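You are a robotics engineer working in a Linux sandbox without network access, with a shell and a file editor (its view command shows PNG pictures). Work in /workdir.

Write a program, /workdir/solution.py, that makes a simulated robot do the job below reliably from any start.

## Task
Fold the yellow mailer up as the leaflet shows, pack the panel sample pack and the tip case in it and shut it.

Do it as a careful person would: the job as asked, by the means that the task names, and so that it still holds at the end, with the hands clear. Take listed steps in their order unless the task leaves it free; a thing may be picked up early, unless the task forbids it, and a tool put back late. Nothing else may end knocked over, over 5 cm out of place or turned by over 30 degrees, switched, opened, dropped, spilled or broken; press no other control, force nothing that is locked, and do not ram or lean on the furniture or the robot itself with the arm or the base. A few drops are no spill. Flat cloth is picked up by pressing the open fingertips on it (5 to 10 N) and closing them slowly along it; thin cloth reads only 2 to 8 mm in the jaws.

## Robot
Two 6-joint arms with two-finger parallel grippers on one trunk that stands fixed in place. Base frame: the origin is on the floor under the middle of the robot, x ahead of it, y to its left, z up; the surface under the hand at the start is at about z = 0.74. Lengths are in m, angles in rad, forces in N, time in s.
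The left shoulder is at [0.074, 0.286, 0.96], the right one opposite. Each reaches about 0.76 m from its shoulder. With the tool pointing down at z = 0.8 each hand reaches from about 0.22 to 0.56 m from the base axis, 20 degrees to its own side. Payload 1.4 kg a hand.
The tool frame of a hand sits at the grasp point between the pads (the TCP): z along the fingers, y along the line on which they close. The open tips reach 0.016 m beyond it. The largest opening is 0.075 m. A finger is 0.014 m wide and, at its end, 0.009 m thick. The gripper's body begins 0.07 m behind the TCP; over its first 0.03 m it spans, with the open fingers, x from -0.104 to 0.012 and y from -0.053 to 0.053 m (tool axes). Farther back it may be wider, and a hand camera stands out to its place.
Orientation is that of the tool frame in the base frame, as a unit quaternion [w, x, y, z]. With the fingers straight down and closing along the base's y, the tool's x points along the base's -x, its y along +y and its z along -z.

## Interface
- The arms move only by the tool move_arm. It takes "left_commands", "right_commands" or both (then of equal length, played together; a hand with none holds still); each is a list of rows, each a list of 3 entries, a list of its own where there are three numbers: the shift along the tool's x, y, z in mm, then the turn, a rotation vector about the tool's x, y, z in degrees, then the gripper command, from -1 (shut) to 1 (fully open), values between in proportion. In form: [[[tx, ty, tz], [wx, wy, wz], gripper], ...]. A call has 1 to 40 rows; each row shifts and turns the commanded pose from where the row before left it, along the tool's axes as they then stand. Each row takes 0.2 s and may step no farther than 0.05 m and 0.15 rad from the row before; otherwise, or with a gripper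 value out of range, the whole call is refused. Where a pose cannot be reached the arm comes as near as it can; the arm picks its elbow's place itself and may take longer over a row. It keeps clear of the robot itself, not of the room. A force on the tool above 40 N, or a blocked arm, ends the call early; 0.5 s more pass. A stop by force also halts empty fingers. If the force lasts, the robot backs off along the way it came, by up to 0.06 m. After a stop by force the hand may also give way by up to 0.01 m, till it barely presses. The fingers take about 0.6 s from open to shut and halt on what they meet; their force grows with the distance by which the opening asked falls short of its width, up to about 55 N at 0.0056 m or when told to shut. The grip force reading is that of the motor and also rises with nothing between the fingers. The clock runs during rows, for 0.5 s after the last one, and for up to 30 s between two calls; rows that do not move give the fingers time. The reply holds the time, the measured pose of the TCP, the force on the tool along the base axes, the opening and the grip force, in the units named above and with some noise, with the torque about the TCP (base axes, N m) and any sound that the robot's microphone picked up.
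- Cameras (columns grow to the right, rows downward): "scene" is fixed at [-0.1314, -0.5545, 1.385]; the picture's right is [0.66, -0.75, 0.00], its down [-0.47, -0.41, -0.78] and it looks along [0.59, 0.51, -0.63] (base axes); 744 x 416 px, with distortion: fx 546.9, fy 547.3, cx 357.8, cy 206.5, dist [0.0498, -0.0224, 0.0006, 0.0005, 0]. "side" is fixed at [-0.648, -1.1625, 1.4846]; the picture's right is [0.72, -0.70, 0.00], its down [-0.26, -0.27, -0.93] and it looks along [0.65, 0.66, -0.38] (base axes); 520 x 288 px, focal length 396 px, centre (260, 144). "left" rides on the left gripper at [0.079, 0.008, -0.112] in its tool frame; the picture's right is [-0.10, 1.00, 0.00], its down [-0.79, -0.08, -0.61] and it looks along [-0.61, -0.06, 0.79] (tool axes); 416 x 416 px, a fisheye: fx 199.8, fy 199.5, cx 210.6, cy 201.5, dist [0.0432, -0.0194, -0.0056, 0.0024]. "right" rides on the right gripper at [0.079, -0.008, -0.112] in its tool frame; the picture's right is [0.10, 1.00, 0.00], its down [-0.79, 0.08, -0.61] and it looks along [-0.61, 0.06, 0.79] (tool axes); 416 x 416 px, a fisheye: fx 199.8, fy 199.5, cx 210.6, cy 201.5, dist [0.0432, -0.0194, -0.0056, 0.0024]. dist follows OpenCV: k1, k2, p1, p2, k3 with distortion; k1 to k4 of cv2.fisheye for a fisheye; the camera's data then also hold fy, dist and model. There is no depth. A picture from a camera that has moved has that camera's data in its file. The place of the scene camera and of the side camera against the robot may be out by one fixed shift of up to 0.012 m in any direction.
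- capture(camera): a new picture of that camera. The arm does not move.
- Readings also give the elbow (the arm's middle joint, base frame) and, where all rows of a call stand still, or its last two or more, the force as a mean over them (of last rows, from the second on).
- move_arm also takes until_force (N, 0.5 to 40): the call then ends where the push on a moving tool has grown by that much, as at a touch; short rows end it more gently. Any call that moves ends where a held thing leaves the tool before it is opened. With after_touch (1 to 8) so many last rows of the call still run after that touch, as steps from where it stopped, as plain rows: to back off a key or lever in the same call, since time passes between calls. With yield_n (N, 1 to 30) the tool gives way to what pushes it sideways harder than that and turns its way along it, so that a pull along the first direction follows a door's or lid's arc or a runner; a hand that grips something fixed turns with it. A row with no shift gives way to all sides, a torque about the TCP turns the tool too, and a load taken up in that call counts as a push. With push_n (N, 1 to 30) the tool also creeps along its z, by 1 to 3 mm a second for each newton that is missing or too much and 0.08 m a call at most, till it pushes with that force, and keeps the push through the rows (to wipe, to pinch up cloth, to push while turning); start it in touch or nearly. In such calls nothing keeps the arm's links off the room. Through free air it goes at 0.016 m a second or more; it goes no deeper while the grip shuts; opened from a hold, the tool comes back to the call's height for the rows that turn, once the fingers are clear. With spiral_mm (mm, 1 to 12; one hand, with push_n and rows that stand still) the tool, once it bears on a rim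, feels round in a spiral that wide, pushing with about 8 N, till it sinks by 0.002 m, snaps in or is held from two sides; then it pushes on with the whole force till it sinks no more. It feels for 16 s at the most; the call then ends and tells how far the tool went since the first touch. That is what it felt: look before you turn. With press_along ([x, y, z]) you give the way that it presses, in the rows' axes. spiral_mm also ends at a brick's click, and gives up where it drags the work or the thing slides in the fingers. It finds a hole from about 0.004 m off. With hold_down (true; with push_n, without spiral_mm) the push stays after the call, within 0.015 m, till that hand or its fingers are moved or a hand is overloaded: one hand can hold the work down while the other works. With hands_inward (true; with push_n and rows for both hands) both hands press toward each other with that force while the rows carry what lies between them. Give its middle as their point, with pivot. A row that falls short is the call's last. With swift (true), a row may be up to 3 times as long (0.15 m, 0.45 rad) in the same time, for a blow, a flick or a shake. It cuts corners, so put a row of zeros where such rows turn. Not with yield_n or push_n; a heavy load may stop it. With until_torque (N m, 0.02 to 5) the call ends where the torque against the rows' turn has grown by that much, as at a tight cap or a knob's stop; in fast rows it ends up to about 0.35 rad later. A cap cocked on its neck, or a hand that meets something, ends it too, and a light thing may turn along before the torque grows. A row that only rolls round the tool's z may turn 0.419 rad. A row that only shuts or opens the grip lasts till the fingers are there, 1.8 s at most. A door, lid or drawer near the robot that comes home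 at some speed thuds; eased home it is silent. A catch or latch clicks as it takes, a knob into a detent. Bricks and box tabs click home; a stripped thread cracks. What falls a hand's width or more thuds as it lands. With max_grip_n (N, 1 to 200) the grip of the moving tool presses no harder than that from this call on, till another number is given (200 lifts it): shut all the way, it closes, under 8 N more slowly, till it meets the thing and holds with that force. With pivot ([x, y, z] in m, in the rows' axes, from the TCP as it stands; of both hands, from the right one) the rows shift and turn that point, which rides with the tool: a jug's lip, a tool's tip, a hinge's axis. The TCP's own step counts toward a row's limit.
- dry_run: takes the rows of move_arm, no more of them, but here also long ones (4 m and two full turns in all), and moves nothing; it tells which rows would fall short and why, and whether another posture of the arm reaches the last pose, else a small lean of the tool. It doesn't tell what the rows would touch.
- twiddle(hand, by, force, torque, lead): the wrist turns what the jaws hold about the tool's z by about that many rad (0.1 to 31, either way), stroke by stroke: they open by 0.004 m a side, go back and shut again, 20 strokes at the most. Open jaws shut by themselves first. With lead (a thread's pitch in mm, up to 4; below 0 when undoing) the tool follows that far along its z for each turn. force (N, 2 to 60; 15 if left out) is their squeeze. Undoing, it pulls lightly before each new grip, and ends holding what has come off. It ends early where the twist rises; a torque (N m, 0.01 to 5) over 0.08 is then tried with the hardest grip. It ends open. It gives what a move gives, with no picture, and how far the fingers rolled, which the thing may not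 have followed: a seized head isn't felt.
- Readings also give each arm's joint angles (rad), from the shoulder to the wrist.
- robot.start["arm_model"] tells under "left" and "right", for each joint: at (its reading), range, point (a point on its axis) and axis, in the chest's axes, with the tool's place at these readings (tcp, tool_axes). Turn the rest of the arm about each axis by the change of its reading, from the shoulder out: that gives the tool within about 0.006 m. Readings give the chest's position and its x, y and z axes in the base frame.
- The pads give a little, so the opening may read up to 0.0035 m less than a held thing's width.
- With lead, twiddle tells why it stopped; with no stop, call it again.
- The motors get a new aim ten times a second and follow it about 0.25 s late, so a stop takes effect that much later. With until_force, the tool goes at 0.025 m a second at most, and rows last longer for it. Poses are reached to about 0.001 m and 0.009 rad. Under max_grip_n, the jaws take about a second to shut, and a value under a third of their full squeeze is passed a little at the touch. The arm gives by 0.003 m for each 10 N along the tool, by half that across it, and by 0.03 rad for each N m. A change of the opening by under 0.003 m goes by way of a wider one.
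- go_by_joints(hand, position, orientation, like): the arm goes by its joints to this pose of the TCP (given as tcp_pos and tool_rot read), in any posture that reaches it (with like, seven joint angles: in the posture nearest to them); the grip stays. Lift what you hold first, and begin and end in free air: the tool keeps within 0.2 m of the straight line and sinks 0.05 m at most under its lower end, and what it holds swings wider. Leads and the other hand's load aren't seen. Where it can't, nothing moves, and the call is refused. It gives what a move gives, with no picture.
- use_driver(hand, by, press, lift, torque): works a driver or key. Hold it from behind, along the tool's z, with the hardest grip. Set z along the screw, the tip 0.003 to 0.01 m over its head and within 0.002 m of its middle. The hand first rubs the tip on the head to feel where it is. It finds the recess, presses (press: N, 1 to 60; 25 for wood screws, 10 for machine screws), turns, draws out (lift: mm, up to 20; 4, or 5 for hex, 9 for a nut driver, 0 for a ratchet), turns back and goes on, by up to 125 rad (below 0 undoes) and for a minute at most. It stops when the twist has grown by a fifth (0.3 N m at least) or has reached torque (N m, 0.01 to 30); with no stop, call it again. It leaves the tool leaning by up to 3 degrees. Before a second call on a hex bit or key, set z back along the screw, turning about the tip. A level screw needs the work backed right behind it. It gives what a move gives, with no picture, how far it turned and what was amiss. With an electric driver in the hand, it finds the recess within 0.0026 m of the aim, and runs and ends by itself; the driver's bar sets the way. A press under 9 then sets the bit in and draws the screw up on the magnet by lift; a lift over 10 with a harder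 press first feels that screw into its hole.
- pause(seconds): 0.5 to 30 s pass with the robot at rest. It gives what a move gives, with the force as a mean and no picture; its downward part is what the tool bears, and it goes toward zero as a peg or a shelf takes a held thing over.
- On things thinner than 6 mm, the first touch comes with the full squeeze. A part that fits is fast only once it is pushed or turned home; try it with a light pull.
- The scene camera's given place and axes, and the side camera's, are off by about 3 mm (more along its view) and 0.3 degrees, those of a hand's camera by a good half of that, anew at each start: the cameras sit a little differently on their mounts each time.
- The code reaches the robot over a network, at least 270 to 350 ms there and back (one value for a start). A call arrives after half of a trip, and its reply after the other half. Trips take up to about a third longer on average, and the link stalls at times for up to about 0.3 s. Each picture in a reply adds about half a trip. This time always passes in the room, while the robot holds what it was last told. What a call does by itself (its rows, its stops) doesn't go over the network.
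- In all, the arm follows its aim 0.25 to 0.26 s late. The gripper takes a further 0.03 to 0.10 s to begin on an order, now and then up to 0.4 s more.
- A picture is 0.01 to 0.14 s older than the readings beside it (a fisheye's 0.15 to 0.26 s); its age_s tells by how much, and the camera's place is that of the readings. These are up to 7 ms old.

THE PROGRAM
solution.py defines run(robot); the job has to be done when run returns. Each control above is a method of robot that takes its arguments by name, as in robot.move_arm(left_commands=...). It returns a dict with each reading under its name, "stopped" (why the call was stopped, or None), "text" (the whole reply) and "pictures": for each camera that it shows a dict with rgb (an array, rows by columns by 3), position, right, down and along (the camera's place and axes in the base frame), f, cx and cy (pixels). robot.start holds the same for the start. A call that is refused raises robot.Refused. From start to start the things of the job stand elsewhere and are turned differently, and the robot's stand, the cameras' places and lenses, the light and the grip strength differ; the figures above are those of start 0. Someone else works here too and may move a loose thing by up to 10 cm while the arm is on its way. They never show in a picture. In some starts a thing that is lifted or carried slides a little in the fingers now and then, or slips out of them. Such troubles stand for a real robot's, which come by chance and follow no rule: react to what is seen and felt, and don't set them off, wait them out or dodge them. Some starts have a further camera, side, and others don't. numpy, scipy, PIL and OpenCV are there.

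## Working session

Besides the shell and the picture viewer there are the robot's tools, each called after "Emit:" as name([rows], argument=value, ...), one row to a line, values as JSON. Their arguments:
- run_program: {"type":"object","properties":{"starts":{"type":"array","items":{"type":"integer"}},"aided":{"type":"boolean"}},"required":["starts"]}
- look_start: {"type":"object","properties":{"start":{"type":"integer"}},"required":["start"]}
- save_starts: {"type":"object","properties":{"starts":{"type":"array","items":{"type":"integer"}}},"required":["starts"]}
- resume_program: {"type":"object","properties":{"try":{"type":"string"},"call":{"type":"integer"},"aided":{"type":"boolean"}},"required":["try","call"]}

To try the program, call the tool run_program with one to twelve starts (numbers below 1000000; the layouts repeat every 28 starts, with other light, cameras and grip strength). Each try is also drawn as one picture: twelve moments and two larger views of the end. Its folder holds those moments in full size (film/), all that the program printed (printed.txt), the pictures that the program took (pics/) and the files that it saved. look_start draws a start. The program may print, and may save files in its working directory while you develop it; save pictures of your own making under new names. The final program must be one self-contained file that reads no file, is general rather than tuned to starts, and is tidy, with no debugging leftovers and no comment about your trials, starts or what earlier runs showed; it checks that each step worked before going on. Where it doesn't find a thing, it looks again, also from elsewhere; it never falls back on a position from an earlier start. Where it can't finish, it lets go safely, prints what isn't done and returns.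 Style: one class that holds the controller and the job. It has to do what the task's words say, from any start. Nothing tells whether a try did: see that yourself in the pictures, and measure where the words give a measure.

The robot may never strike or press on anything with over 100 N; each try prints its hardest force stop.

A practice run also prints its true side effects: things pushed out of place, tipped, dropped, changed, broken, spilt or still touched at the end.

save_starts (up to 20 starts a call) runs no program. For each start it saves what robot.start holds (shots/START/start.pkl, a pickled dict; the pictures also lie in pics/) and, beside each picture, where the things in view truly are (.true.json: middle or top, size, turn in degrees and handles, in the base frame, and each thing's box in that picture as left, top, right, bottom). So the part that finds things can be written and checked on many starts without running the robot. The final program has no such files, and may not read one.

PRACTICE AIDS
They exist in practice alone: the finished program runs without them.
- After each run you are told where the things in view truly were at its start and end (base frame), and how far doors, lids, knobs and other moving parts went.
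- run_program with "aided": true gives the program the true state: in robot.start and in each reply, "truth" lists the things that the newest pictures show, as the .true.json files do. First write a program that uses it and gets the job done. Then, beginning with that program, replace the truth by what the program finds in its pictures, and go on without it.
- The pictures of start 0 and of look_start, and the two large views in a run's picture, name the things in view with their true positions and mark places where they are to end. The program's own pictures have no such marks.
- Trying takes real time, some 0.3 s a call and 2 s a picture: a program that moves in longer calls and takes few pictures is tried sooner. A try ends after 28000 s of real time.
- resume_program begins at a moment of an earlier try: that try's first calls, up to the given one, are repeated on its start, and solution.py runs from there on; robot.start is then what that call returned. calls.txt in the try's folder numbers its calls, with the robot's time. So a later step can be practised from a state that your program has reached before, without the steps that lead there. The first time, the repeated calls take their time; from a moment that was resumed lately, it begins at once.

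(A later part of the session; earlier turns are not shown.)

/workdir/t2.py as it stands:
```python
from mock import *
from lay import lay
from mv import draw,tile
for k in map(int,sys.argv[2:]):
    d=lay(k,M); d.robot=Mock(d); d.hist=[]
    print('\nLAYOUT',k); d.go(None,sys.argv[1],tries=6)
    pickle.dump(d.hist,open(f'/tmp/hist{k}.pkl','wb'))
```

```bash
cd /workdir && ls && wc -l src/* job.py && cat solution.py && cat tt.sh && cat mk.sh
```

```text
__pycache__
bm.py
cal.pkl
cal1.py
cal2.py
cal3.py
cal4.py
cal6.pkl
cal_033_start18.pkl
cal_033_start9.pkl
cam.py
chk.py
d1.py
d2.py
d3.py
d4.py
d5.py
d6.py
d7.py
design.py
dev.py
dg.py
e1.py
e_.py
ed.py
flat.py
g3.py
geo.py
guard.py
guard2.py
hand.py
handv.py
hx.py
job.py
last.sh
lay.py
leaf.pkl
lg.sh
lib0.py
m1.py
m2.py
m3.py
m4.py
m5.py
m6.py
mask1.py
mk.sh
mock.py
mont.py
mv.py
old
old_close.txt
ov.py
pe.py
pe2.py
pics
prof.sh
q.py
q2.py
r1.py
r2.py
r3.py
runs
shots
solution.py
src
src.txt
start0
sv.py
t1.py
t2.py
t3.py
t4.py
t5.py
t6.py
t7.py
tmpl.py
tmpl2.py
tt.sh
v
   215 src/a_head.py
   106 src/b_kin.py
    78 src/c_card.py
   290 src/d_cam.py
   209 src/e_move.py
   325 src/e_plan.py
   358 src/f_hold.py
   385 src/f_zfold.py
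   195 src/g_pack.py
    72 src/z_tail.py
  2233 job.py
  4466 total
import sys; sys.path.insert(0,'/workdir')
from hx import *
def run(robot):
    d=Dev(robot); d.hush=('swing106','swing112','swing134','swing140','swing144','swing92','swing55','swing30','swing6','shut','left','pinned','placed','raised','upright','picked','down','wall','astride'); d.go(tries=5)
#!/bin/bash
# tt.sh UNTIL layouts.. : mock runs on two cores
export MALLOC_TRIM_THRESHOLD_=1000000000 MALLOC_MMAP_THRESHOLD_=1000000000 OPENBLAS_NUM_THREADS=1
u=$1; shift; n=$(( ($#+1)/2 ))
if [ $# -gt 0 ]; then timeout 550 python3 t2.py $u ${@:1:$n} > /tmp/a.out 2>&1 &
timeout 550 python3 t2.py $u ${@:$((n+1))} > /tmp/b.out 2>&1; wait; fi
cat /tmp/a.out /tmp/b.out | grep -v "^While\|^Not done" | sed 's/!! Not done.*//; s/ fm:0.*//; s/While [^:]*://' | tr -d '\n' | sed "s/LAYOUT/\nL/g; s/  */ /g; s/\.\.*/./g; s/\['[^]]*\]//g; s/approach.travel/app/g; s/, /,/g" | cut -c1-${W:-600}; echo
#!/bin/bash
cat /workdir/src/*.py > /workdir/job.py
```

```bash
cd /workdir && cat src/a_head* src/e_move*
```

```text
"""Fold a roll-end mailer, pack two items in it and shut it, with two arms.

Lengths are in mm and angles in degrees unless a name says otherwise. The box frame sits
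on the table under the middle of the mailer's floor, x to its right, y toward its lid.
The right hand works on the side x > 0 and the left hand on the side x < 0.
"""
import contextlib
import re
from collections import Counter
from functools import partial
from itertools import chain, islice

import cv2
import numpy as np
from scipy import ndimage
from scipy.sparse.csgraph import shortest_path
from scipy.spatial.transform import Rotation

HAND = {-1: "left", 1: "right"}
END = {-1: "-", 1: "+"}
JOINTS = [0, 1, 3, 4, 5, 6]
UP = np.array([0.0, 0.0, 1.0])
TIP = 16.0
CARD = 2.7
TABLE_GUESS = 740.0
# The wall on the left stands at least this far beyond the bench's edge.
WALL_GAP = 20.0
# The robot's beam overhangs the table up to this x, too low for an upright wall to pass under it.
BEAM = 172.0
# How far the front wall is held outward to get it from under the beam.
LOW = 40.0
MAP_CORNER, MAP_STEP, MAP_SIZE = np.array([0.0, -750.0]), 5.0, (190, 290)
ITEMS = {"tip case": (104, 26, 17), "sample pack": (66, 44, 18)}
# Where the fingertips let each item go, in the box frame, and how far the hand leans forward there.
BERTHS = {"tip case": ((4, 27, 14), 18), "sample pack": ((4, -14, 16), 0)}


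def mirrored(half):
    return half + [(-x, y) for x, y in half[::-1]]


# Panels of the flat blank: parent, direction away from the crease, place of the crease
# along that direction, outline. A name that ends in + or - tells the side of the box.
PANELS = {
    "floor": (None, (0, 0), 0, mirrored([(88.2, -54), (88.2, 54)])),
    "front": ("floor", (0, -1), 54, mirrored([(4, -102.5), (9, -106), (11, -112.4), (85, -112.4), (85, -54)])),
    "back": ("floor", (0, 1), 54, mirrored([(85, 54), (85, 113.1)])),
    "lid": ("back", (0, 1), 113.1, mirrored([(77, 113.1), (77, 217.6)])),
    "tuck": ("lid", (0, 1), 217.6,
             mirrored([(72, 217.6), (72, 251), (70.5, 259), (66.2, 265.4), (60, 269.7), (52, 271.2)])),
}
EAR = [(85, 56.8), (131, 57), (134, 60), (134, 96.5), (110, 109.5), (85, 111)]
for _sign, _end in ((1, "+"), (-1, "-")):
    for _name, _parent, _crease, _outline in (
            ("front ear", "front", 85, [(x, -y) for x, y in EAR]),
            ("back ear", "back", 85, EAR),
            ("outer", "floor", 88.2, [(88.2, -55.3), (147.2, -55.3), (147.2, 55.3), (88.2, 55.3)]),
            ("top", "outer" + _end, 147.2, [(147.2, -51), (154.2, -51), (154.2, 51), (147.2, 51)]),
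            ("inner", "top" + _end, 154.2,
             [(154.2, -51), (211, -48), (211, -38), (214, -36), (214, -20), (211, -18),
              (211, 18), (214, 20), (214, 36), (211, 38), (211, 48), (154.2, 51)]),
            ("wing", "lid", 77, [(77, 115.5), (95, 122.5), (105, 131), (115, 143), (126.3, 160),
                                 (126.3, 194.5), (77, 211.8)])):
        PANELS[_name + _end] = (_parent, (_sign, 0), _crease, [(_sign * x, y) for x, y in _outline])
INDEX = {name: i for i, name in enumerate(PANELS)}
CREASE_AXES = np.array([(way[1], -way[0], 0) for _, way, _, _ in PANELS.values()], float)
CREASE_POINTS = np.array([(way[0] * crease, way[1] * crease, CARD / 2) for _, way, crease, _ in PANELS.values()])
# RIDES[i, k] tells whether panel i turns with the crease of panel k.
RIDES = np.eye(len(PANELS), dtype=bool)
for _name, (_parent, *_) in list(PANELS.items())[1:]:
    RIDES[INDEX[_name]] |= RIDES[INDEX[_parent]]

# The hands' most demanding poses in each step, for work on the side x > 0: the working (1) or
# the other (-1) hand, its fingertips in the box frame, its facing and its lean.
STEPS = {
    "book": [(1, (50, -81, 10), 0, (0, 0)), (1, (50, 143, 80), 0, (0, 12)), (1, (50, 40, 130), 0, (0, -32)),
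             (1, (50, -5, 108), 0, (0, -20)), (-1, (-60, 100, 5), 180, (-38, 14)), (-1, (-150, 115, 130), 180, (-30, -8))],
    "front": [(1, (55, -112, 32), 0, (30, 0)), (1, (55, -10, 20), 0, (30, 0)), (-1, (-62, 22, 5), 180, (-30, -8))],
    "ears": [(1, (165, 75, 20), -90, (43, -15)), (1, (160, 20, 28), 0, (43, -20)), (1, (55, 35, 18), 0, (43, -20)),
             (1, (165, -66, 20), 0, (43, -12)), (1, (60, -30, 20), 0, (43, 14)), (-1, (-38, -56, 24), 180, (-27, -6))],
    "roll": [(1, (225, -8, 12), -90, (40, -33)), (1, (64, -8, 76), -90, (35, -33)), (1, (75, -8, 17), -90, (0, -33)),
             (-1, (-85, 22, 30), -90, (0, -44)), (-1, (-87, 42, 49), -90, (0, -21)), (-1, (-87, 24, 125), -90, (0, -21))],
    "pack": [],
    "wing": [(1, (115, 113, 105), 0, (55, 0)), (1, (54, 50, 105), 0, (55, 0)), (1, (115, 113, 165), 0, (55, 0)),
             (-1, (-85, -8, 35), -90, (0, -33))],
    "last wing": [(1, (115, 113, 105), 0, (66, 0)), (1, (54, 50, 105), 0, (66, 0)), (1, (115, 113, 165), 0, (66, 0)),
                  (-1, (-85, -15, 35), -90, (0, -40)), (-1, (-85, -47, 75), -90, (0, -40))],
    "tuck": [(1, (120, 85, 197), -90, (15, -8)), (1, (0, 15, 200), -90, (15, -5)), (1, (0, 15, 145), -90, (15, -22)),
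             (-1, (-64, 62, 111), 180, (-66, 0)), (-1, (-115, 62, 130), 180, (-66, 0)), (-1, (-120, 62, 185), 180, (-62, 0))],
    "shut": [(1, (0, 50, 205), 0, (25, 0)), (1, (0, 30, 150), 0, (25, -35)), (1, (0, -50, 60), 0, (25, -20))],
}

# Layout of the estimated state: per arm, its joints' offsets, sags and gains and the errors
# of its foot and of its camera's mount; the error of the picture in hand; the box's x, y, z
# and yaw; the angle of every crease.
ARM = {-1: slice(0, 30), 1: slice(30, 60)}
SHOT = slice(60, 66)
BOX = slice(66, 70)
FOLD = 70
ARM_SPREAD = ([.01, .015, .015, .035, .03, .04] + [1e-4, .0015, .004, .01, .006, 1e-4] + [.005, .005, .008, .012, .005, .002]
              + [9, 4, 4] + [.012] * 3 + [1.5] * 3 + [.003] * 3)
SHOT_SPREAD = [.6] * 3 + [.004] * 3


def turn(vector):
    """Rotation matrix of a rotation vector in radians."""
    return cv2.Rodrigues(np.array(vector, float))[0]


def turn_vector(rotation):
    return cv2.Rodrigues(np.array(rotation, float))[0].ravel()


def frame(rotation=np.eye(3), place=(0, 0, 0)):
    pose = np.zeros((4, 4))
    pose[:3, :3], pose[:3, 3], pose[3, 3] = rotation, place, 1
    return pose


def inverse(pose):
    return frame(pose[:3, :3].T, -pose[:3, :3].T @ pose[:3, 3])


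def apply(pose, points):
    """Points moved by a pose, or by each of an array of poses."""
    points = np.asarray(points, float)
    if pose.ndim == 2:
        return points @ pose[:3, :3].T + pose[:3, 3]
    if points.ndim == 1:
        return apply(pose, points[None])[..., 0, :]
    moved = pose[..., :3, :].reshape(-1, 4) @ np.vstack([points.T, np.ones(len(points))])
    return moved.reshape(*pose.shape[:-2], 3, len(points)).swapaxes(-1, -2)


def raised(pose, height):
    return frame(place=UP * height) @ pose


def planar(x, y, z, yaw):
    """Level pose, or an array of them."""
    x, y, z, yaw = np.broadcast_arrays(x, y, z, np.radians(yaw))
    cos, sin, zero = np.cos(yaw), np.sin(yaw), np.zeros(yaw.shape)
    entries = [cos, -sin, zero, x, sin, cos, zero, y, zero, zero, zero + 1, z, zero, zero, zero, zero + 1]
    return np.stack(entries, -1).reshape(*yaw.shape, 4, 4)


def lattice(*axes):
    return np.stack(np.meshgrid(*axes, indexing="ij"), -1)


def blend(a, b, share):
    rotation = a[:3, :3] @ turn(share * turn_vector(a[:3, :3].T @ b[:3, :3]))
    return frame(rotation, a[:3, 3] + share * (b[:3, 3] - a[:3, 3]))


def steps_to(a, b, step):
    """Poses that lead from one pose to another in steps that a row may take."""
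    change = inverse(a) @ b
    count = max(1, int(np.ceil(max(np.linalg.norm(change[:3, 3]) / step, np.linalg.norm(turn_vector(change[:3, :3])) / .11))))
    return [blend(a, b, k / count) for k in range(1, count + 1)]


def polar(angle):
    return np.array([np.cos(np.radians(angle)), np.sin(np.radians(angle))])


def wrap(angle):
    return (angle + 180) % 360 - 180


def tool(tip, facing, lean=(0, 0), across=0.0):
    """Pose of a hand that points down, with its fingertips at `tip`.

    `facing` is the heading of the side that carries the camera, `lean` tips the wrist toward
    (x, y) by that many degrees, and `across` moves the point meant along the jaws' line.
    """
    rotation = turn(np.cross(UP, np.radians([*lean, 0]))) @ turn(UP * np.radians(facing)) @ np.diag([1., -1, -1])
    return frame(rotation, np.asarray(tip, float) - rotation @ (0, across, TIP))


def leaning(angle):
    """A turn about the front wall's crease, outward."""
    crease = frame(place=(0, -54, CARD / 2))
    return crease @ frame(turn((np.radians(angle), 0, 0))) @ inverse(crease)


def heading(pose):
    return np.degrees(np.arctan2(pose[..., 1, 0], pose[..., 0, 0]))


class Mishap(Exception):
    """Raised where a step has gone wrong and is to be begun again."""


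class MailerJob:
    def __init__(self, robot):
        self.robot = robot
        self.reading = robot.start
        self.arms = {side: self.read_arm(robot.start["arm_model"][name]) for side, name in HAND.items()}
        self.command = {side: self.forward(side, self.joints(side)) for side in HAND}
        self.opening = {side: 75.0 for side in HAND}
        self.lead = {side: np.zeros(3) for side in HAND}
        self.mounts = {side: [] for side in HAND}
        self.walls, self.items, self.sizes, self.table_colour = [], {}, dict(ITEMS), {}
        self.holding, self.packed, self.locked, self.moves, self.clicks = {}, set(), set(), dict.fromkeys(ITEMS, 0), 0
        self.explored, self.tried, self.setbacks, self.last_seen = False, Counter(), [], {}
        self.clutter = self.support = np.full(MAP_SIZE[::-1], 300.0)
        self.build_card_model()
        self.forget()

    def forget(self):
        """Begin the estimate of the arms' errors and of the blank's place anew."""
        self.state = np.zeros(FOLD + len(PANELS))
        self.state[BOX] = 400, -50, TABLE_GUESS, 0
        self.cov = np.diag(np.square(ARM_SPREAD * 2 + SHOT_SPREAD + [100, 100, 8, 50] + [.3] * len(PANELS)))

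    # ------------------------------------------------------------------ moving

    def at(self, tip, facing, lean=(0, 0), across=0.0):
        """A hand's pose in the base frame, from its pose at the box."""
        return self.box() @ tool(tip, facing, lean, across)

    def posture(self, side, goal, margin=0.03):
        return self.solve(side, goal, self.postures(side, goal), margin)

    def aim(self, side, goal):
        """The pose to command so that the hand truly comes to the goal."""
        joints = self.posture(side, goal, -.05)[0]
        command = goal
        for _ in range(2):
            actual = self.corrected(side, joints, self.weight_torques(side, joints), self.state)
            command = self.forward(side, joints) @ inverse(actual) @ goal
            joints = self.solve(side, command, joints, -.05)[0]
        return command

    def rebase(self, side):
        """Take the measured pose for the commanded one; right only while the hand is free."""
        self.command[side] = self.forward(side, self.joints(side))

    def play(self, side, path, slack=13, **options):
        """Run a list of (commanded pose, opening). Where a row ends a call for a harmless reason, the others follow."""
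        hitches = 0
        while path:
            rows = []
            for pose, self.opening[side] in path[:40]:
                step, self.command[side] = inverse(self.command[side]) @ pose, pose
                rows.append([step[:3, 3].tolist(), np.degrees(turn_vector(step[:3, :3])).tolist(),
                             float(np.clip(self.opening[side] / 37.5 - 1, -1, 1))])
            self.reading = self.robot.move_arm(**{HAND[side] + "_commands": rows}, **options)
            stopped, text, last = self.reading["stopped"], self.reading["text"], len(rows)
            self.clicks += text.count("click")
            short = re.search(r"row (\d+): .*?short by ([\d.]+) m and ([\d.]+) rad", text)
            if stopped or short:
                self.rebase(side)
                if stopped and ("left the tool" not in stopped or side in self.holding):
                    raise Mishap(stopped.split(";")[0])
                if short and (1000 * float(short[2]) > slack or 100 * float(short[3]) > slack or hitches > 15):
                    raise Mishap(f"the {HAND[side]} arm fell short")
                last, hitches = min(int((short or re.search(r"row (\d+)", stopped) or (0, last))[1]), last), hitches + 1
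                path[last:last + 1] = [(pose, opening) for goal, opening in path[last:last + 1] for pose in steps_to(self.command[side], goal, 45)]
            self.opening[side], path = path[last - 1][1], path[last:]

    @staticmethod
    def apart(a, b):
        """How far (about mm) two poses lie from each other."""
        return np.linalg.norm(np.r_[a[:3, 3] - b[:3, 3], 100 * turn_vector(a[:3, :3].T @ b[:3, :3])])

    def line(self, side, goals, step=10.0, opening=None):
        """Rows through the goals in straight lines. A goal may come with an opening of its own."""
        path, pose, width = [], self.command[side], self.opening[side] if opening is None else opening
        for goal in goals:
            goal, wanted = goal if isinstance(goal, tuple) else (goal, width)
            poses = steps_to(pose, self.aim(side, goal), step)
            path += zip(poses, np.linspace(width, wanted, len(poses) + 1)[1:])
            pose, width = poses[-1], wanted
        return path

    def move(self, side, *goals, step=10.0, opening=None, **options):
        self.play(side, self.line(side, goals, step, opening), **options)

    def stay(self, side, rows, opening=None, **options):
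        self.play(side, [(self.command[side], self.opening[side] if opening is None else opening)] * rows, **options)

    def between(self, side, start, target):
        """Poses on the way from one posture to another by the joints, in steps that a row may take."""
        arm, count = self.arms[side], 1
        while True:
            poses = np.eye(4)
            for point, axis, angles in zip(arm["points"], arm["axes"], np.linspace(start - arm["zero"], target - arm["zero"], count + 1).T):
                turns = np.tile(np.eye(4), (count + 1, 1, 1))
                turns[:, :3, :3] = Rotation.from_rotvec(np.outer(angles, axis)).as_matrix()
                poses = poses @ frame(place=point) @ turns @ frame(place=-point)
            poses = poses @ arm["hand"]
            steps = np.linalg.inv(poses[:-1]) @ poses[1:]
            longest = max(np.linalg.norm(steps[:, :3, 3], axis=1).max() / 36, Rotation.from_matrix(steps[:, :3, :3]).magnitude().max() / .13)
            if longest <= 1:
                return poses[1:]
            count = int(count * longest) + 1

    def drawn_in(self, side, pose, least=0):
        """A pose moved toward the arm's foot, till the arm is not nearly straight. There its force readings run wild."""
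        inward = (self.arms[side]["points"][0] - apply(pose, (0, 0, -200))) * (1, 1, 0)
        poses = np.array([frame(place=inward * shift / np.linalg.norm(inward)) @ pose for shift in range(least, 260, 15)])
        return poses[np.argmax(self.linkage(side, poses)[0][:, 2] > .7)]

    def relaxed(self, side, pose):
        """A pose leaned a little about the fingertips, if that gives the arm the room that it lacks."""
        if self.ease(side, pose) > 6:
            return pose
        leans, tip = lattice(*[np.arange(-16, 17, 4)] * 2, 0).reshape(-1, 3), frame(place=apply(pose, (0, 0, TIP)))
        poses = np.array([tip @ frame(turn(np.radians(lean))) @ inverse(tip) @ pose for lean in leans])
        lost = np.minimum(self.hand_room(side, poses, 40) - min(self.hand_room(side, pose, 40), 15), 0)
        return poses[np.argmax(np.minimum(self.ease(side, poses), 8) + lost - np.linalg.norm(leans, axis=1) / 4)]

    def travel(self, side, goal, opening=None, come_what_may=False):
        """Go to a pose through free air, by the shortest way over a few stations that keeps clear of everything."""
        if self.explored and not come_what_may and self.ease(side, goal) < -25:
            raise Mishap(f"the {HAND[side]} arm has no room")
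        self.rebase(side)
        ends, opening = np.array([self.true_pose(side), goal]), self.opening[side] if opening is None else opening

        def margins(poses):
            own, room = self.margins(side, poses)
            return np.stack([own, np.minimum(room + 12, self.hand_room(side, poses, max(opening, self.opening[side])))], -1)

        def lack(poses):
            poses = poses @ inverse(self.command[side]) @ ends[0]
            away = np.linalg.norm(apply(poses, (0, 0, -60))[:, None] - apply(ends, (0, 0, -60)), axis=-1)[..., None]
            wanted = np.minimum((at_ends - (4, 3) + away * (.1, .2)).min(1), (0, 28))
            return max(0, (wanted - margins(poses)).max())

        stations = [self.perch(side)]
        for end in ends:
            lifted = [raised(end, max(30, self.state[BOX][2] + height - end[2, 3])) for height in (130, 200, 270)]
            stations += [self.drawn_in(side, pose) for pose in [end @ frame(place=(0, 0, -60)), *lifted]] + [self.drawn_in(side, lifted[2], 120)]
        joints = np.vstack([self.joints(side), self.posture(side, self.aim(side, goal))[0],
                            np.clip(self.postures(side, np.array(stations)), *(self.arms[side]["range"] + (.1, -.1)).T)])
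        costs, at_ends, legs = np.linalg.norm((joints[:, None] - joints) * (350, 350, 300, 200, 200, 80), axis=-1) + 40, margins(ends), {}
        while True:
            before, way = shortest_path(costs, indices=0, return_predecessors=True)[1], [1]
            while way[0]:
                way.insert(0, before[way[0]])
            way = list(zip(way, way[1:]))
            if all(leg in legs for leg in way):
                break
            for leg in set(way) - set(legs):
                poses = self.between(side, *joints[list(leg)])
                legs[leg] = poses, lack(poses)
                costs[leg] += 25 * legs[leg][1] + 2 * legs[leg][1] ** 2
        self.note("lack %.0f" % max(legs[leg][1] for leg in way)) if max(legs[leg][1] for leg in way) > 10 else 0
        if self.explored and not come_what_may and max(legs[leg][1] for leg in way) > 32:
            raise Mishap(f"the {HAND[side]} hand finds no free way")
        self.play(side, [(pose, opening) for leg in way for pose in (*legs[leg][0], legs[leg][0][-1])], slack=45)

    def perch(self, side):
        """Where a hand waits: drawn in, and as far to its own side as the walls allow once they are known."""
        if not self.walls and side < 0:
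            return self.arms[side]["hand"]
        bearings = -side * np.arange(15, -51, -5) if self.walls else np.array([-15])
        poses = planar(*self.arms[side]["points"][0, :2], 0, bearings) @ tool((190, 0, 1050), 180, (-30, 0))
        return poses[np.argmax(np.minimum(self.ease(side, poses), 22))]

    def park(self, side):
        self.let_go(side)
        if self.apart(self.true_pose(side), self.perch(side)) > 30:
            self.travel(side, self.perch(side), come_what_may=True)

    def rise(self, side, height):
        """Straight up, till the fingertips are that high over the table."""
        self.rebase(side)
        self.move(side, self.relaxed(side, raised(self.true_pose(side), max(0.0, height - self.where(side)[2]))), step=20, slack=30)

    def settle(self, side, goal, tolerance=1.0):
        """In free air, correct what the soft joints have left over."""
        for _ in range(3):
            self.rebase(side)
            if np.linalg.norm(apply(self.true_pose(side), (0, 0, TIP)) - apply(goal, (0, 0, TIP))) < tolerance:
                break
            self.move(side, goal)
        self.rebase(side)

    def wait(self, seconds):
        self.reading = self.robot.pause(seconds=seconds)

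    def width(self, side):
        return self.reading[HAND[side] + "_gripper_width"] * 1000

    def push(self, side, rows, force, **options):
        """Stand still and press straight down."""
        self.stay(side, rows, push_n=force, press_along=self.downward(side), **options)

    def downward(self, side):
        return (-self.true_pose(side)[2, :3]).tolist()

    def touch_down(self, side, force):
        """From just above the card, come down on it softly and then press, harder by steps while the joints' friction allows."""
        self.push(side, 7, 4)
        pushed = 4
        while pushed < force and self.strain(side) < 23:
            pushed = min(pushed + 7, force)
            self.push(side, 3, pushed)
        return pushed

    def strain(self, side):
        return np.linalg.norm(self.reading[HAND[side] + "_ft_force"])

    def press_down(self, side, force=12):
        """Press down, and keep pressing while the other hand works."""
        self.push(side, 2, self.touch_down(side, force), hold_down=True)

    def follow(self, side, goal, tolerance, most, carrier=lambda: np.eye(4)):
        """Against a load, lead the soft arm to a goal, which may ride on something that gives way. Tells by how much it is missed."""
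        pose, opening = goal if isinstance(goal, tuple) else (goal, self.opening[side])
        for _ in range(4):
            self.move(side, (frame(place=self.lead[side]) @ carrier() @ pose, opening), step=6)
            missing = apply(carrier() @ pose, (0, 0, TIP)) - apply(self.true_pose(side), (0, 0, TIP))
            lead = self.lead[side] + missing * (1, 1, .6)
            self.lead[side] = lead * min(1, most / np.linalg.norm(lead))
            if np.linalg.norm(missing) < tolerance:
                break
        return np.linalg.norm(missing)

    def set_box(self, pose):
        self.state[BOX] += (*(pose[:2, 3] - self.state[BOX][:2]), 0, wrap(heading(pose) - self.state[BOX][3]))
```

```bash
cd /workdir && cat src/e_plan*
```

```text
    # ------------------------------------------------------------------ the table and what is on it

    def bare_table(self, shot):
        """Pixels of the even surface that surrounds the flat blank."""
        shade = np.log(cv2.GaussianBlur(shot["rgb"], (0, 0), 1.0) + 8)
        ring = (self.edge_point + 20 * self.edge_normal)[self.edge_cut]
        seeds = self.project(shot, apply(self.view(shot, self.state), ring[self.panel_at(ring) < 0]))
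        seeds = seeds[~self.lookup(shot["hidden"] | shot["card"], seeds)]
        if len(seeds) < 30:
            return np.zeros(shot["card"].shape, bool)
        self.table_colour.setdefault(shot["side"], np.median(self.lookup(shot["rgb"], seeds), 0))
        shade -= np.median(self.lookup(shade, seeds), 0)
        bright = shade.mean(2)
        slope = np.hypot(cv2.Sobel(bright, -1, 1, 0), cv2.Sobel(bright, -1, 0, 1)) / 8
        even = (np.abs(bright) < .4) & (np.abs(shade - bright[..., None]).max(2) < .05) & (slope < .022) & ~shot["hidden"]
        labels = ndimage.label(ndimage.binary_opening(even, np.ones((3, 3))))[0]
        votes = np.bincount(self.lookup(labels * (np.abs(bright) < .15), seeds), minlength=labels.max() + 1)
        votes[0] = 0
        return ndimage.binary_dilation(votes[labels] > .12 * votes.max(), iterations=2)

    def cells(self):
        """The points of the table that a map's cells stand for."""
        return lattice(*(np.arange(size) for size in MAP_SIZE), 0)[:, :, 0].swapaxes(0, 1) * MAP_STEP + (*MAP_CORNER, self.state[BOX][2])

    def map_table(self, shots):
        """Find the table's extent, the walls around it and the clutter on it."""
        cells = self.cells()
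        bare, looks = np.zeros((2, *cells.shape[:2]))
        for shot in shots:
            camera = self.camera(shot)
            steep = camera[2, 3] - cells[..., 2] > .42 * np.linalg.norm(cells - camera[:3, 3], axis=-1)
            pixels = self.project(shot, apply(inverse(camera), cells))
            bare += self.lookup(self.bare_table(shot), pixels) & steep
            looks += ~self.lookup(shot["hidden"], pixels) & steep
        free = bare > .3 * looks
        blank = self.panel_at(apply(inverse(self.box()), cells)) >= 0
        own = ndimage.binary_dilation(blank, iterations=3) | (self.item_room(cells) < 22)
        labels = ndimage.label(ndimage.binary_opening(free | own, iterations=2))[0]
        free &= labels == np.bincount(labels[own]).argmax()
        hull = cv2.convexHull(cv2.findNonZero((ndimage.binary_opening(free, iterations=2) | blank).astype("u1")))
        table = cv2.fillConvexPoly(np.zeros(free.shape, "u1"), hull, 1) > 0
        corners = cv2.approxPolyDP(hull, 3, True)[:, 0] * MAP_STEP + MAP_CORNER
        self.walls = []
        for a, b in zip(corners, np.roll(corners, -1, 0)):
            normal = np.array([b[1] - a[1], a[0] - b[0]]) / np.linalg.norm(b - a)
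            normal *= np.sign(normal @ (a - corners.mean(0)))
            if np.linalg.norm(b - a) > 150 and all(normal @ (a - arm["points"][0, :2]) > 60 for arm in self.arms.values()):
                self.walls.append((normal, normal @ a + WALL_GAP * (normal[1] > .5)))
        signed = lambda mask: (ndimage.distance_transform_edt(mask) - ndimage.distance_transform_edt(~mask)) * MAP_STEP
        shaded = (cells[..., 0] < BEAM + 63) & (np.abs(cells[..., 1]) < 460)
        blocked = ndimage.binary_opening(ndimage.binary_erosion(table, iterations=3) & ~free & ~own & ~shaded, np.ones((2, 2)))
        self.support, self.clutter = signed(table), signed(~self.unbitten(blocked, own))

    @staticmethod
    def unbitten(blocked, own):
        """Large things have straight edges also where the blank lies against or under them."""
        labels, count = ndimage.label(blocked)
        for thing in (labels == label for label in range(1, count + 1)):
            if thing.sum() > 500:
                hull = cv2.fillConvexPoly(np.zeros(thing.shape, "u1"), cv2.convexHull(cv2.findNonZero(thing.astype("u1"))), 1)
                blocked = blocked | (hull > 0) & own & ndimage.binary_dilation(thing, iterations=14)
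        return blocked

    def mapped(self, layer, points):
        return self.lookup(layer, (points[..., :2] - MAP_CORNER) / MAP_STEP)

    @staticmethod
    def least(layer, places, points):
        """The least value of a map under points that ride with a thing, for each of its places (x, y, z, yaw)."""
        shifts, turns = (places[:, :2] - MAP_CORNER) @ (1, 1j), np.exp(1j * np.radians(places[:, 3]))
        spots = np.outer(turns.astype("c8"), (points[:, :2] @ (1, 1j) / MAP_STEP).astype("c8"))
        spots += shifts[:, None] / MAP_STEP
        spots = spots.view("f4").reshape(*spots.shape, 2)
        return cv2.remap(layer.astype("f4"), spots, None, cv2.INTER_LINEAR, borderMode=cv2.BORDER_REPLICATE).min(1)

    def room(self, points):
        """Free space round points: to the walls, and to clutter, which is taken to be the higher the larger it is."""
        gap = self.mapped(self.clutter, points)
        gap = np.maximum(gap, points[..., 2] - self.state[BOX][2] - 50 + 2 * np.minimum(gap, 0))
        for normal, offset in self.walls:
            gap = np.minimum(gap, offset - points[..., 0] * normal[0] - points[..., 1] * normal[1])
        return gap

    def beam_room(self, places, points=((-112, -54), (112, -54))):
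        """How far points of the box, by default the ends of its upright front wall, stay from the robot's beam."""
        return self.least(self.cells()[..., 0] - BEAM, places, np.array(points))

    def item_room(self, points, skip=None):
        gap = np.full(points.shape[:-1], 300.0)
        for name, pose in self.items.items():
            if name != skip and name not in self.packed:
                beyond = np.abs(apply(inverse(pose), points)) - np.array(self.sizes[name]) * (.5, .5, 1)
                gap = np.minimum(gap, np.linalg.norm(np.maximum(beyond, 0), axis=-1) + np.minimum(beyond[..., :2].max(-1), 0))
        return gap

    def margins(self, side, poses):
        """How far (about mm) each pose is from the arm's limits and the robot's own body, and how far from the room."""
        angles, elbow, wrist = self.linkage(side, poses)
        joints, (low, high) = self.postures(side, poses, angles), self.arms[side]["range"].T
        own = np.array(2 * np.degrees(np.minimum(np.minimum(joints - low, high - joints).min(-1) - .05, (angles[..., 2] - .3) / 2)))
        near, parts, room = own > -14 - 1e3 * (own.size < 100), self.hand_parts(side, 50), own.copy()
        points = np.vstack([parts[1][4:], parts[3][4:]] + [(part + part[np.arange(8) ^ 4])[:4] / 2 for part in parts[4:]] + parts[4:])
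        points, elbow, wrist, foot = apply(poses[near], points), elbow[near], wrist[near], self.arms[side]["points"][0]
        x, y, z = np.moveaxis(points, -1, 0)
        body = np.minimum(np.maximum(x - 175, z - 857), np.maximum(np.sqrt((x - foot[0]) ** 2 + (y - foot[1]) ** 2) - 70, z - 1080)).min(-1)
        mast = np.linalg.norm(np.linspace(elbow[:, :2], wrist[:, :2], 7), axis=-1).min(0) - 130
        own[near] = np.minimum.reduce([own[near], body, mast, 3 * (z.min(-1) - self.state[BOX][2] - 8)])
        room[near] = np.minimum(self.room(points).min(-1) - 12, np.minimum(self.room(wrist), self.room(elbow)) - 70)
        return own, room

    def ease(self, side, poses):
        """The smaller of the margins of each pose."""
        if poses.size > 16 * 2000:
            parts = np.array_split(poses.reshape(-1, 4, 4), poses.size // 16 // 2000 + 1)
            return np.concatenate([self.ease(side, part) for part in parts]).reshape(poses.shape[:-2])
        return np.minimum(*self.margins(side, poses))[()]

    def footprint(self, every=4):
        frames = self.panel_frames(self.state)
        return np.vstack([self.folded(frames, self.edge_owner[::every], self.edge_point[::every]),
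                          self.folded(frames, self.face_owner[::every], self.face_point[::every])])

    def hand_room(self, side, poses, opening, *skip):
        """Least distance from a hand at each of the poses to the card, the items and the other hand."""
        parts, other = self.hand_parts(-side, self.opening[-side]), self.true_pose(-side)
        cloud = [apply(other, np.vstack(parts + [part.mean(0) for part in parts])), apply(self.box(), self.footprint(1))]
        if "mailer" in skip:
            cloud, other = [cloud[0] + 1e3], self.perch(-side)
        block = lattice(np.linspace(-.5, .5, 7), (-.5, 0, .5), (.3, 1)).reshape(-1, 3)
        held = self.holding.get(side, (None,))[0]
        cloud += [apply(pose, block * self.sizes[name]) for name, pose in self.items.items() if name not in (*skip, held)]
        x, y, z = np.moveaxis((np.vstack(cloud) - poses[..., None, :3, 3]) @ poses[..., :3, :3], -1, 0)
        up = np.clip((TIP - z) / 84, 0, 1)
        gaps = [np.maximum.reduce([low - x, x - high, np.abs(y) - half, back - z, z - ahead]) for low, high, half, back, ahead in (
            (-7 - 78 * up, 7 + 5 * up, opening / 2 + 9 + 14 * up, -68, TIP), (-104, 12, 53, -100, -68),
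            (-76, -12, 32, -290, -100), (-20, 96, 22, -138, -105), *[(-56, 56, 24, -15, 35)] * (held in ITEMS))]
        return np.minimum(np.minimum.reduce(gaps).min(-1), self.arm_room(side, poses, other))

    def arm_room(self, side, poses, others):
        """Least distance between the arms, taken as rows of balls, with one hand at each of the poses and the other at others."""
        def balls(side, poses):
            _, elbow, wrist = self.linkage(side, poses)
            knuckle = wrist - 60 * poses[..., :3, 2]
            hand = apply(poses, [(-44, 0, -175), (-44, 0, -125), (70, 0, -120), *lattice((-82, -10), (-31, 31), -88).reshape(-1, 3)])
            return np.concatenate([np.linspace(elbow, knuckle, 6, axis=-2), wrist[..., None, :], hand], -2)

        radii = np.array([48] * 7 + [42, 42, 30] + [29] * 4)
        return (np.linalg.norm(balls(side, poses)[..., None, :] - balls(-side, others)[..., None, :, :], axis=-1) - radii - radii[:, None]).min((-1, -2))

    @staticmethod
    def step_poses(step, side):
        return [(side * hand, tool((side * x, y, z), 90 + side * (facing - 90), (side * lean[0], lean[1])))
                for hand, (x, y, z), facing, lean in STEPS[step]]

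    def step_points(self, step, side, every=4):
        """Points of the box frame that the card and the fingertips need in a step."""
        tips = [apply(pose, (0, 0, TIP)) for _, pose in self.step_poses(step, side)]
        return np.vstack([self.footprint(every)] + tips + [lattice((-214, 214), (110, 165), 20).reshape(-1, 3)] * (step == "book"))

    def fitness(self, step, side, places, load=None):
        """How much room a step has with the box at each of the places (x, y, z, yaw), and what that costs.

        A load is the name of an item to be packed and the grip by which it is taken.
        """
        boxes, cells, points = planar(*places.T), self.cells(), self.step_points(step, side)
        floor = lattice((-75, 75), (-40, 85 if step == "book" else 45), 0).reshape(-1, 3)
        room = np.minimum.reduce([self.least(self.room(cells), places, points) - 6, self.least(self.support, places, floor) + 8,
                                  self.beam_room(places, points) + 12])
        if load:
            pose = self.items[load[0]] @ load[1]
            arm = np.vstack([apply(pose, np.vstack(self.hand_parts(side, 60))), np.linspace(*self.linkage(side, pose)[1:], 12)])
            room = np.minimum.reduce([room, self.least(self.distances(arm), places, points).clip(0, 90) / 2 - 20,
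                                      self.berths(side, *load, boxes)[1].max(0)])
        if step in ("pack", "tuck"):
            room = np.minimum(room, np.max([self.grip_room(hand, ("wall", hand, 1), boxes) for hand in HAND], 0) - 12)
        for hand, pose in self.step_poses(step, side):
            hopeful = room > (-40 if len(places) > 1 else -1e3)
            room[hopeful] = np.minimum(room[hopeful], self.ease(hand, boxes[hopeful] @ pose))
            room[~hopeful] -= 15
        crowding = np.clip(20 - self.least(self.item_room(cells), places, points), 0, 22)
        setbacks = sum(np.hypot(np.linalg.norm(places[:, :2] - place[:2], axis=1), 2 * wrap(places[:, 3] - place[3])) < 25
                       for place in self.setbacks[1:])
        return room, 3 * np.maximum(22 - room, 0) + 25 * np.maximum(6 - room, 0) + 3 * crowding + 45 * setbacks

    def better_side(self, step):
        """The hand that has more room for a step, with the box at its best place."""
        places = lattice(np.arange(260, 440, 15), np.arange(-260, 200, 20), self.state[BOX][2], np.arange(-150, -25, 10)).reshape(-1, 4)
        return max(HAND, key=lambda side: min(self.fitness(step, side, places)[0].max(), 15) + side)

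    def route(self, side, grip, judge):
        """The cheapest way to slide the box by a grip to a place for which `judge` gives a low cost: its cost and its places."""
        def tolls(places):
            ease = self.ease(side, planar(*places.T) @ hold)
            toll = 2 + np.maximum(8 - ease, 0) - self.least(-hazard, places, points)
            for clearance in (partial(self.least, room, points=points), partial(self.beam_room, points=tall)):
                toll += 30 * np.maximum(min(clearance(start[None])[0], 3 + 8 * self.tried["blocked"]) - 2 - clearance(places), 0)
            return toll + 1e4 * (ease < lowest)

        def ends(places):
            return judge(places) + 25 * np.maximum(-self.ease(side, raised(planar(*places.T) @ hold @ frame(place=(0, 0, -55)), 25)), 0)

        start, hold, cells, points = self.state[BOX], self.grip_poses(*grip)[-1], self.cells(), self.footprint()
        tall = np.vstack([points[points[:, 2] > 48], lattice((-112, 112), -54 * (grip[0] == "front"), 0).reshape(-1, 3) * (grip[0] != "low front")])
        room, lowest = self.room(cells), min(2, self.ease(side, self.box() @ hold) - .1)
        hazard = 1.5 * np.maximum(14 - room, 0) + .3 * np.maximum(12 - self.item_room(cells), 0) + .1 * np.maximum(120 - cells[..., 0], 0)
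        axes = [np.arange(start[0] % 15 + 210, 520, 15), np.arange(start[1] % 20 - 440, 240, 20), start[3] % 10 + np.arange(-270, 90, 10)]
        places = lattice(axes[0], axes[1], start[2], axes[2])[:, :, 0]
        node = np.unravel_index(np.linalg.norm(np.concatenate([places[..., :2] - start[:2], wrap(places[..., 3:] - start[3])], -1), axis=-1).argmin(), places.shape[:3])
        open_ = self.ease(side, planar(*np.moveaxis(places, -1, 0)) @ hold) >= lowest
        open_[node] = True
        toll, end = np.full((2, *open_.shape), np.inf)
        toll[open_], end[open_] = tolls(places[open_]), ends(places[open_])
        total = end
        for _ in range(50):
            total = np.minimum(end, ndimage.minimum_filter(total + toll, 3, mode=("nearest", "nearest", "wrap")))
        way, cost = [], total[node]
        while total[node] < end[node] and len(way) < 50:
            around = (node + lattice(*[(0, -1, 1)] * 3).reshape(-1, 3)) % open_.shape
            around = around[np.abs(around - node)[:, :2].max(1) < 2]
            node = tuple(around[(total + toll)[tuple(around.T)].argmin()])
            way.append(places[node])
        nearby = places[node] + lattice(np.arange(-12, 13, 4), np.arange(-15, 16, 5), 0, np.arange(-6, 7, 3)).reshape(-1, 4)
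        gains = end[node] + toll[node] * bool(way) - ends(nearby) - tolls(nearby)
        return (cost - gains.max(), way[:-1] + [nearby[gains.argmax()]]) if gains.max() > 0 else (cost, way)

    # ------------------------------------------------------------------ finding things

    def item_colours(self, shot, name, light):
        """Pixels in the colour of an item's case, and how much each pixel looks like its white label (-1 to 1), in more or less light."""
        red, green, blue = (shot["rgb"] / self.table_colour[shot["side"]]).transpose(2, 0, 1)
        reddish = (red > 1.4 * green + .05) & (green - blue < .3 * (red - blue))
        case = reddish if name == "tip case" else (np.maximum(red, green) < .75 * light ** .7) & ~reddish
        return case & ~shot["hidden"], np.clip((blue / light - 1.15) / .35, -1, 1) * ~shot["hidden"]

    def find_item(self, shot, name, near=None):
        """Score, pose and size of an item that lies on the table (near a pose, if given): by its label, or else by its outline."""
        camera, table, (length, width, height) = self.camera(shot), self.state[BOX][2], ITEMS[name]
        sample = lambda image, poses, points: self.lookup(image, 4 * self.project(shot, apply(poses, points)) + 1.5)
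        facing = lambda poses, points, normals: (apply(poses, points) * (normals @ np.swapaxes(poses[:, :3, :3], 1, 2))).sum(-1) < 0
        along = np.linspace(-.8, .8, 7)
        rim = np.vstack([lattice(along, (-1, 1), 0).reshape(-1, 3), lattice((-1, 1), along[::2], 0).reshape(-1, 3)])
        edges = np.vstack([rim + UP, rim - UP, lattice((-1, 1), (-1, 1), 0).reshape(-1, 3)])

        def by_label(size, places):
            poses, outward = inverse(camera) @ planar(*places.T), np.trunc(rim)
            border, flanks = (rim * (.425, .35, 0) + UP) * size, (rim + UP) * size / 2
            crisp = sum(sample(fine[1], poses, border - gap * outward) - sample(fine[1], poses, border + gap * outward) for gap in (1.5, 3.5))
            seen = facing(poses, flanks, outward)
            return .8 * crisp.mean(1) / 4 + .2 * (sample(fine[0], poses, flanks) * seen).sum(1) / np.maximum(seen.sum(1), 1)

        def by_outline(size, places):
            poses, points, outward = inverse(camera) @ planar(*places.T), (edges + UP) * size / 2, np.trunc(edges)
            one = np.eye(3)[np.abs(outward).argmax(1)] * outward
            contour = facing(poses, points, one) ^ facing(poses, points, outward - one)
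            steps = sum(sample(fine[0], poses, points - 1.8 * outward) - sample(fine[0], poses, points + gap * outward) for gap in (2, 5))
            return .8 * (steps * contour).sum(1) / contour.sum(1) / 4

        cells = lattice(np.arange(150, 900, 7), np.arange(-600, 600, 7), table).reshape(-1, 3)
        cells = cells[(self.mapped(self.support, cells) > -20) & (camera[2, 3] - table > .35 * np.linalg.norm(cells - camera[:3, 3], axis=1))]
        if near is not None:
            cells = cells[np.linalg.norm(cells - near[:3, 3], axis=1) < 150]
        cells, found = cells[self.mapped(self.clutter, cells) > -30], []
        for score, size, light in ([(by_label, (length, width, height), light) for light in (1, .72, .52)]
                                   + [(by_outline, size, 1) for size in ((length, width, height), (length, height, width))]):
            if any(best > (.62 if score is by_label else .5) for best, _, _, how in found if how is by_label):
                break
            case, white = self.item_colours(shot, name, light)
            fine = [cv2.resize(image.astype("f4"), None, fx=4, fy=4) for image in (2 * case - 1, white)]
            if score is by_label:
                likely = ndimage.binary_dilation(case, iterations=30) & (cv2.blur(white, (3, 3)) > 0) & (cv2.blur(white, (61, 61)) < .6)
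            else:
                likely = ndimage.binary_dilation(ndimage.binary_opening(case, np.ones((3, 3))), iterations=3)
            middles = cells[self.lookup(likely, self.project(shot, apply(inverse(camera), cells + UP * height)))]
            if len(middles):
                places = (np.c_[middles, 0 * middles[:, 0]][:, None] + lattice(0, 0, 0, np.arange(0, 180, 12)).reshape(-1, 4)).reshape(-1, 4)
                place, best = self.refine(partial(score, size), places, np.array([7.0, 7, 0, 12]))
                found.append((best, planar(*place), size, score))
        return max((sight[:3] for sight in found if sight[0] > .5), key=lambda sight: sight[0], default=None)

    @staticmethod
    def viewpoints():
        return [(side, tool((x, y, 985), facing, lean)) for side, x, y, facing, lean in (
            (-1, 310, 70, 130, (-3, 4)), (-1, 335, 10, 205, (-8, 3)), (-1, 390, -70, 165, (-17, 14)),
            (1, 380, -310, 165, (-5, 1)), (1, 335, -240, 205, (-5, -2)), (1, 310, -180, 130, (-3, 4)))]

    def survey(self):
        """Look over the table from high up, find the blank, and map what is around it."""
        shots = []
        for side, pose in self.viewpoints():
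            self.park(-side)
            self.travel(side, pose, 75)
            shots.append(self.snap(side))
        self.forget()
        found = [self.search(shot, 340, 180) for shot in shots]
        order = np.argsort([-score for _, score in found])
        if found[order[0]][1] < .3:
            raise Mishap("the mailer is not in sight")
        self.state = found[order[0]][0]
        for index in order:
            self.fit(shots[index], self.search(shots[index], 75, 10)[0])
        self.map_table(shots)
        return shots, next(shot for shot, (_, score) in zip(shots, found) if score > .7 * found[order[0]][1])

    def note_items(self, shots):
        for name in set(ITEMS) - set(self.items) - self.packed:
            places = [None] + [self.box()] * bool(self.locked)
            found = [sight for sight in (self.find_item(shot, name, near) for shot in shots for near in places) if sight]
            if found:
                _, self.items[name], self.sizes[name] = max(found, key=lambda sight: sight[0])

    def calibrate(self):
        """Look at the blank from many sides and heights, to learn how each arm truly stands."""
        shots = []
        for side in (1, -1):
            self.park(-side)
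            for swing, lean, height, aside in ((0, (0, 0), 160, 0), (-80, (0, 0), 110, 0), (80, (0, 0), 110, 0), (70, (0, 25), 80, 40),
                                               (0, (25, 0), 80, 40), (-70, (0, -25), 80, -40), (-90, (35, 0), 70, 0)):
                pose, room = self.vantage(side, height, [swing], lean, aside)
                if room > 10:
                    with contextlib.suppress(Mishap):
                        self.travel(side, pose)
                    shots.append(self.snap(side))
                    self.fit(shots[-1], self.search(shots[-1], 25, 0)[0])
        return shots
```

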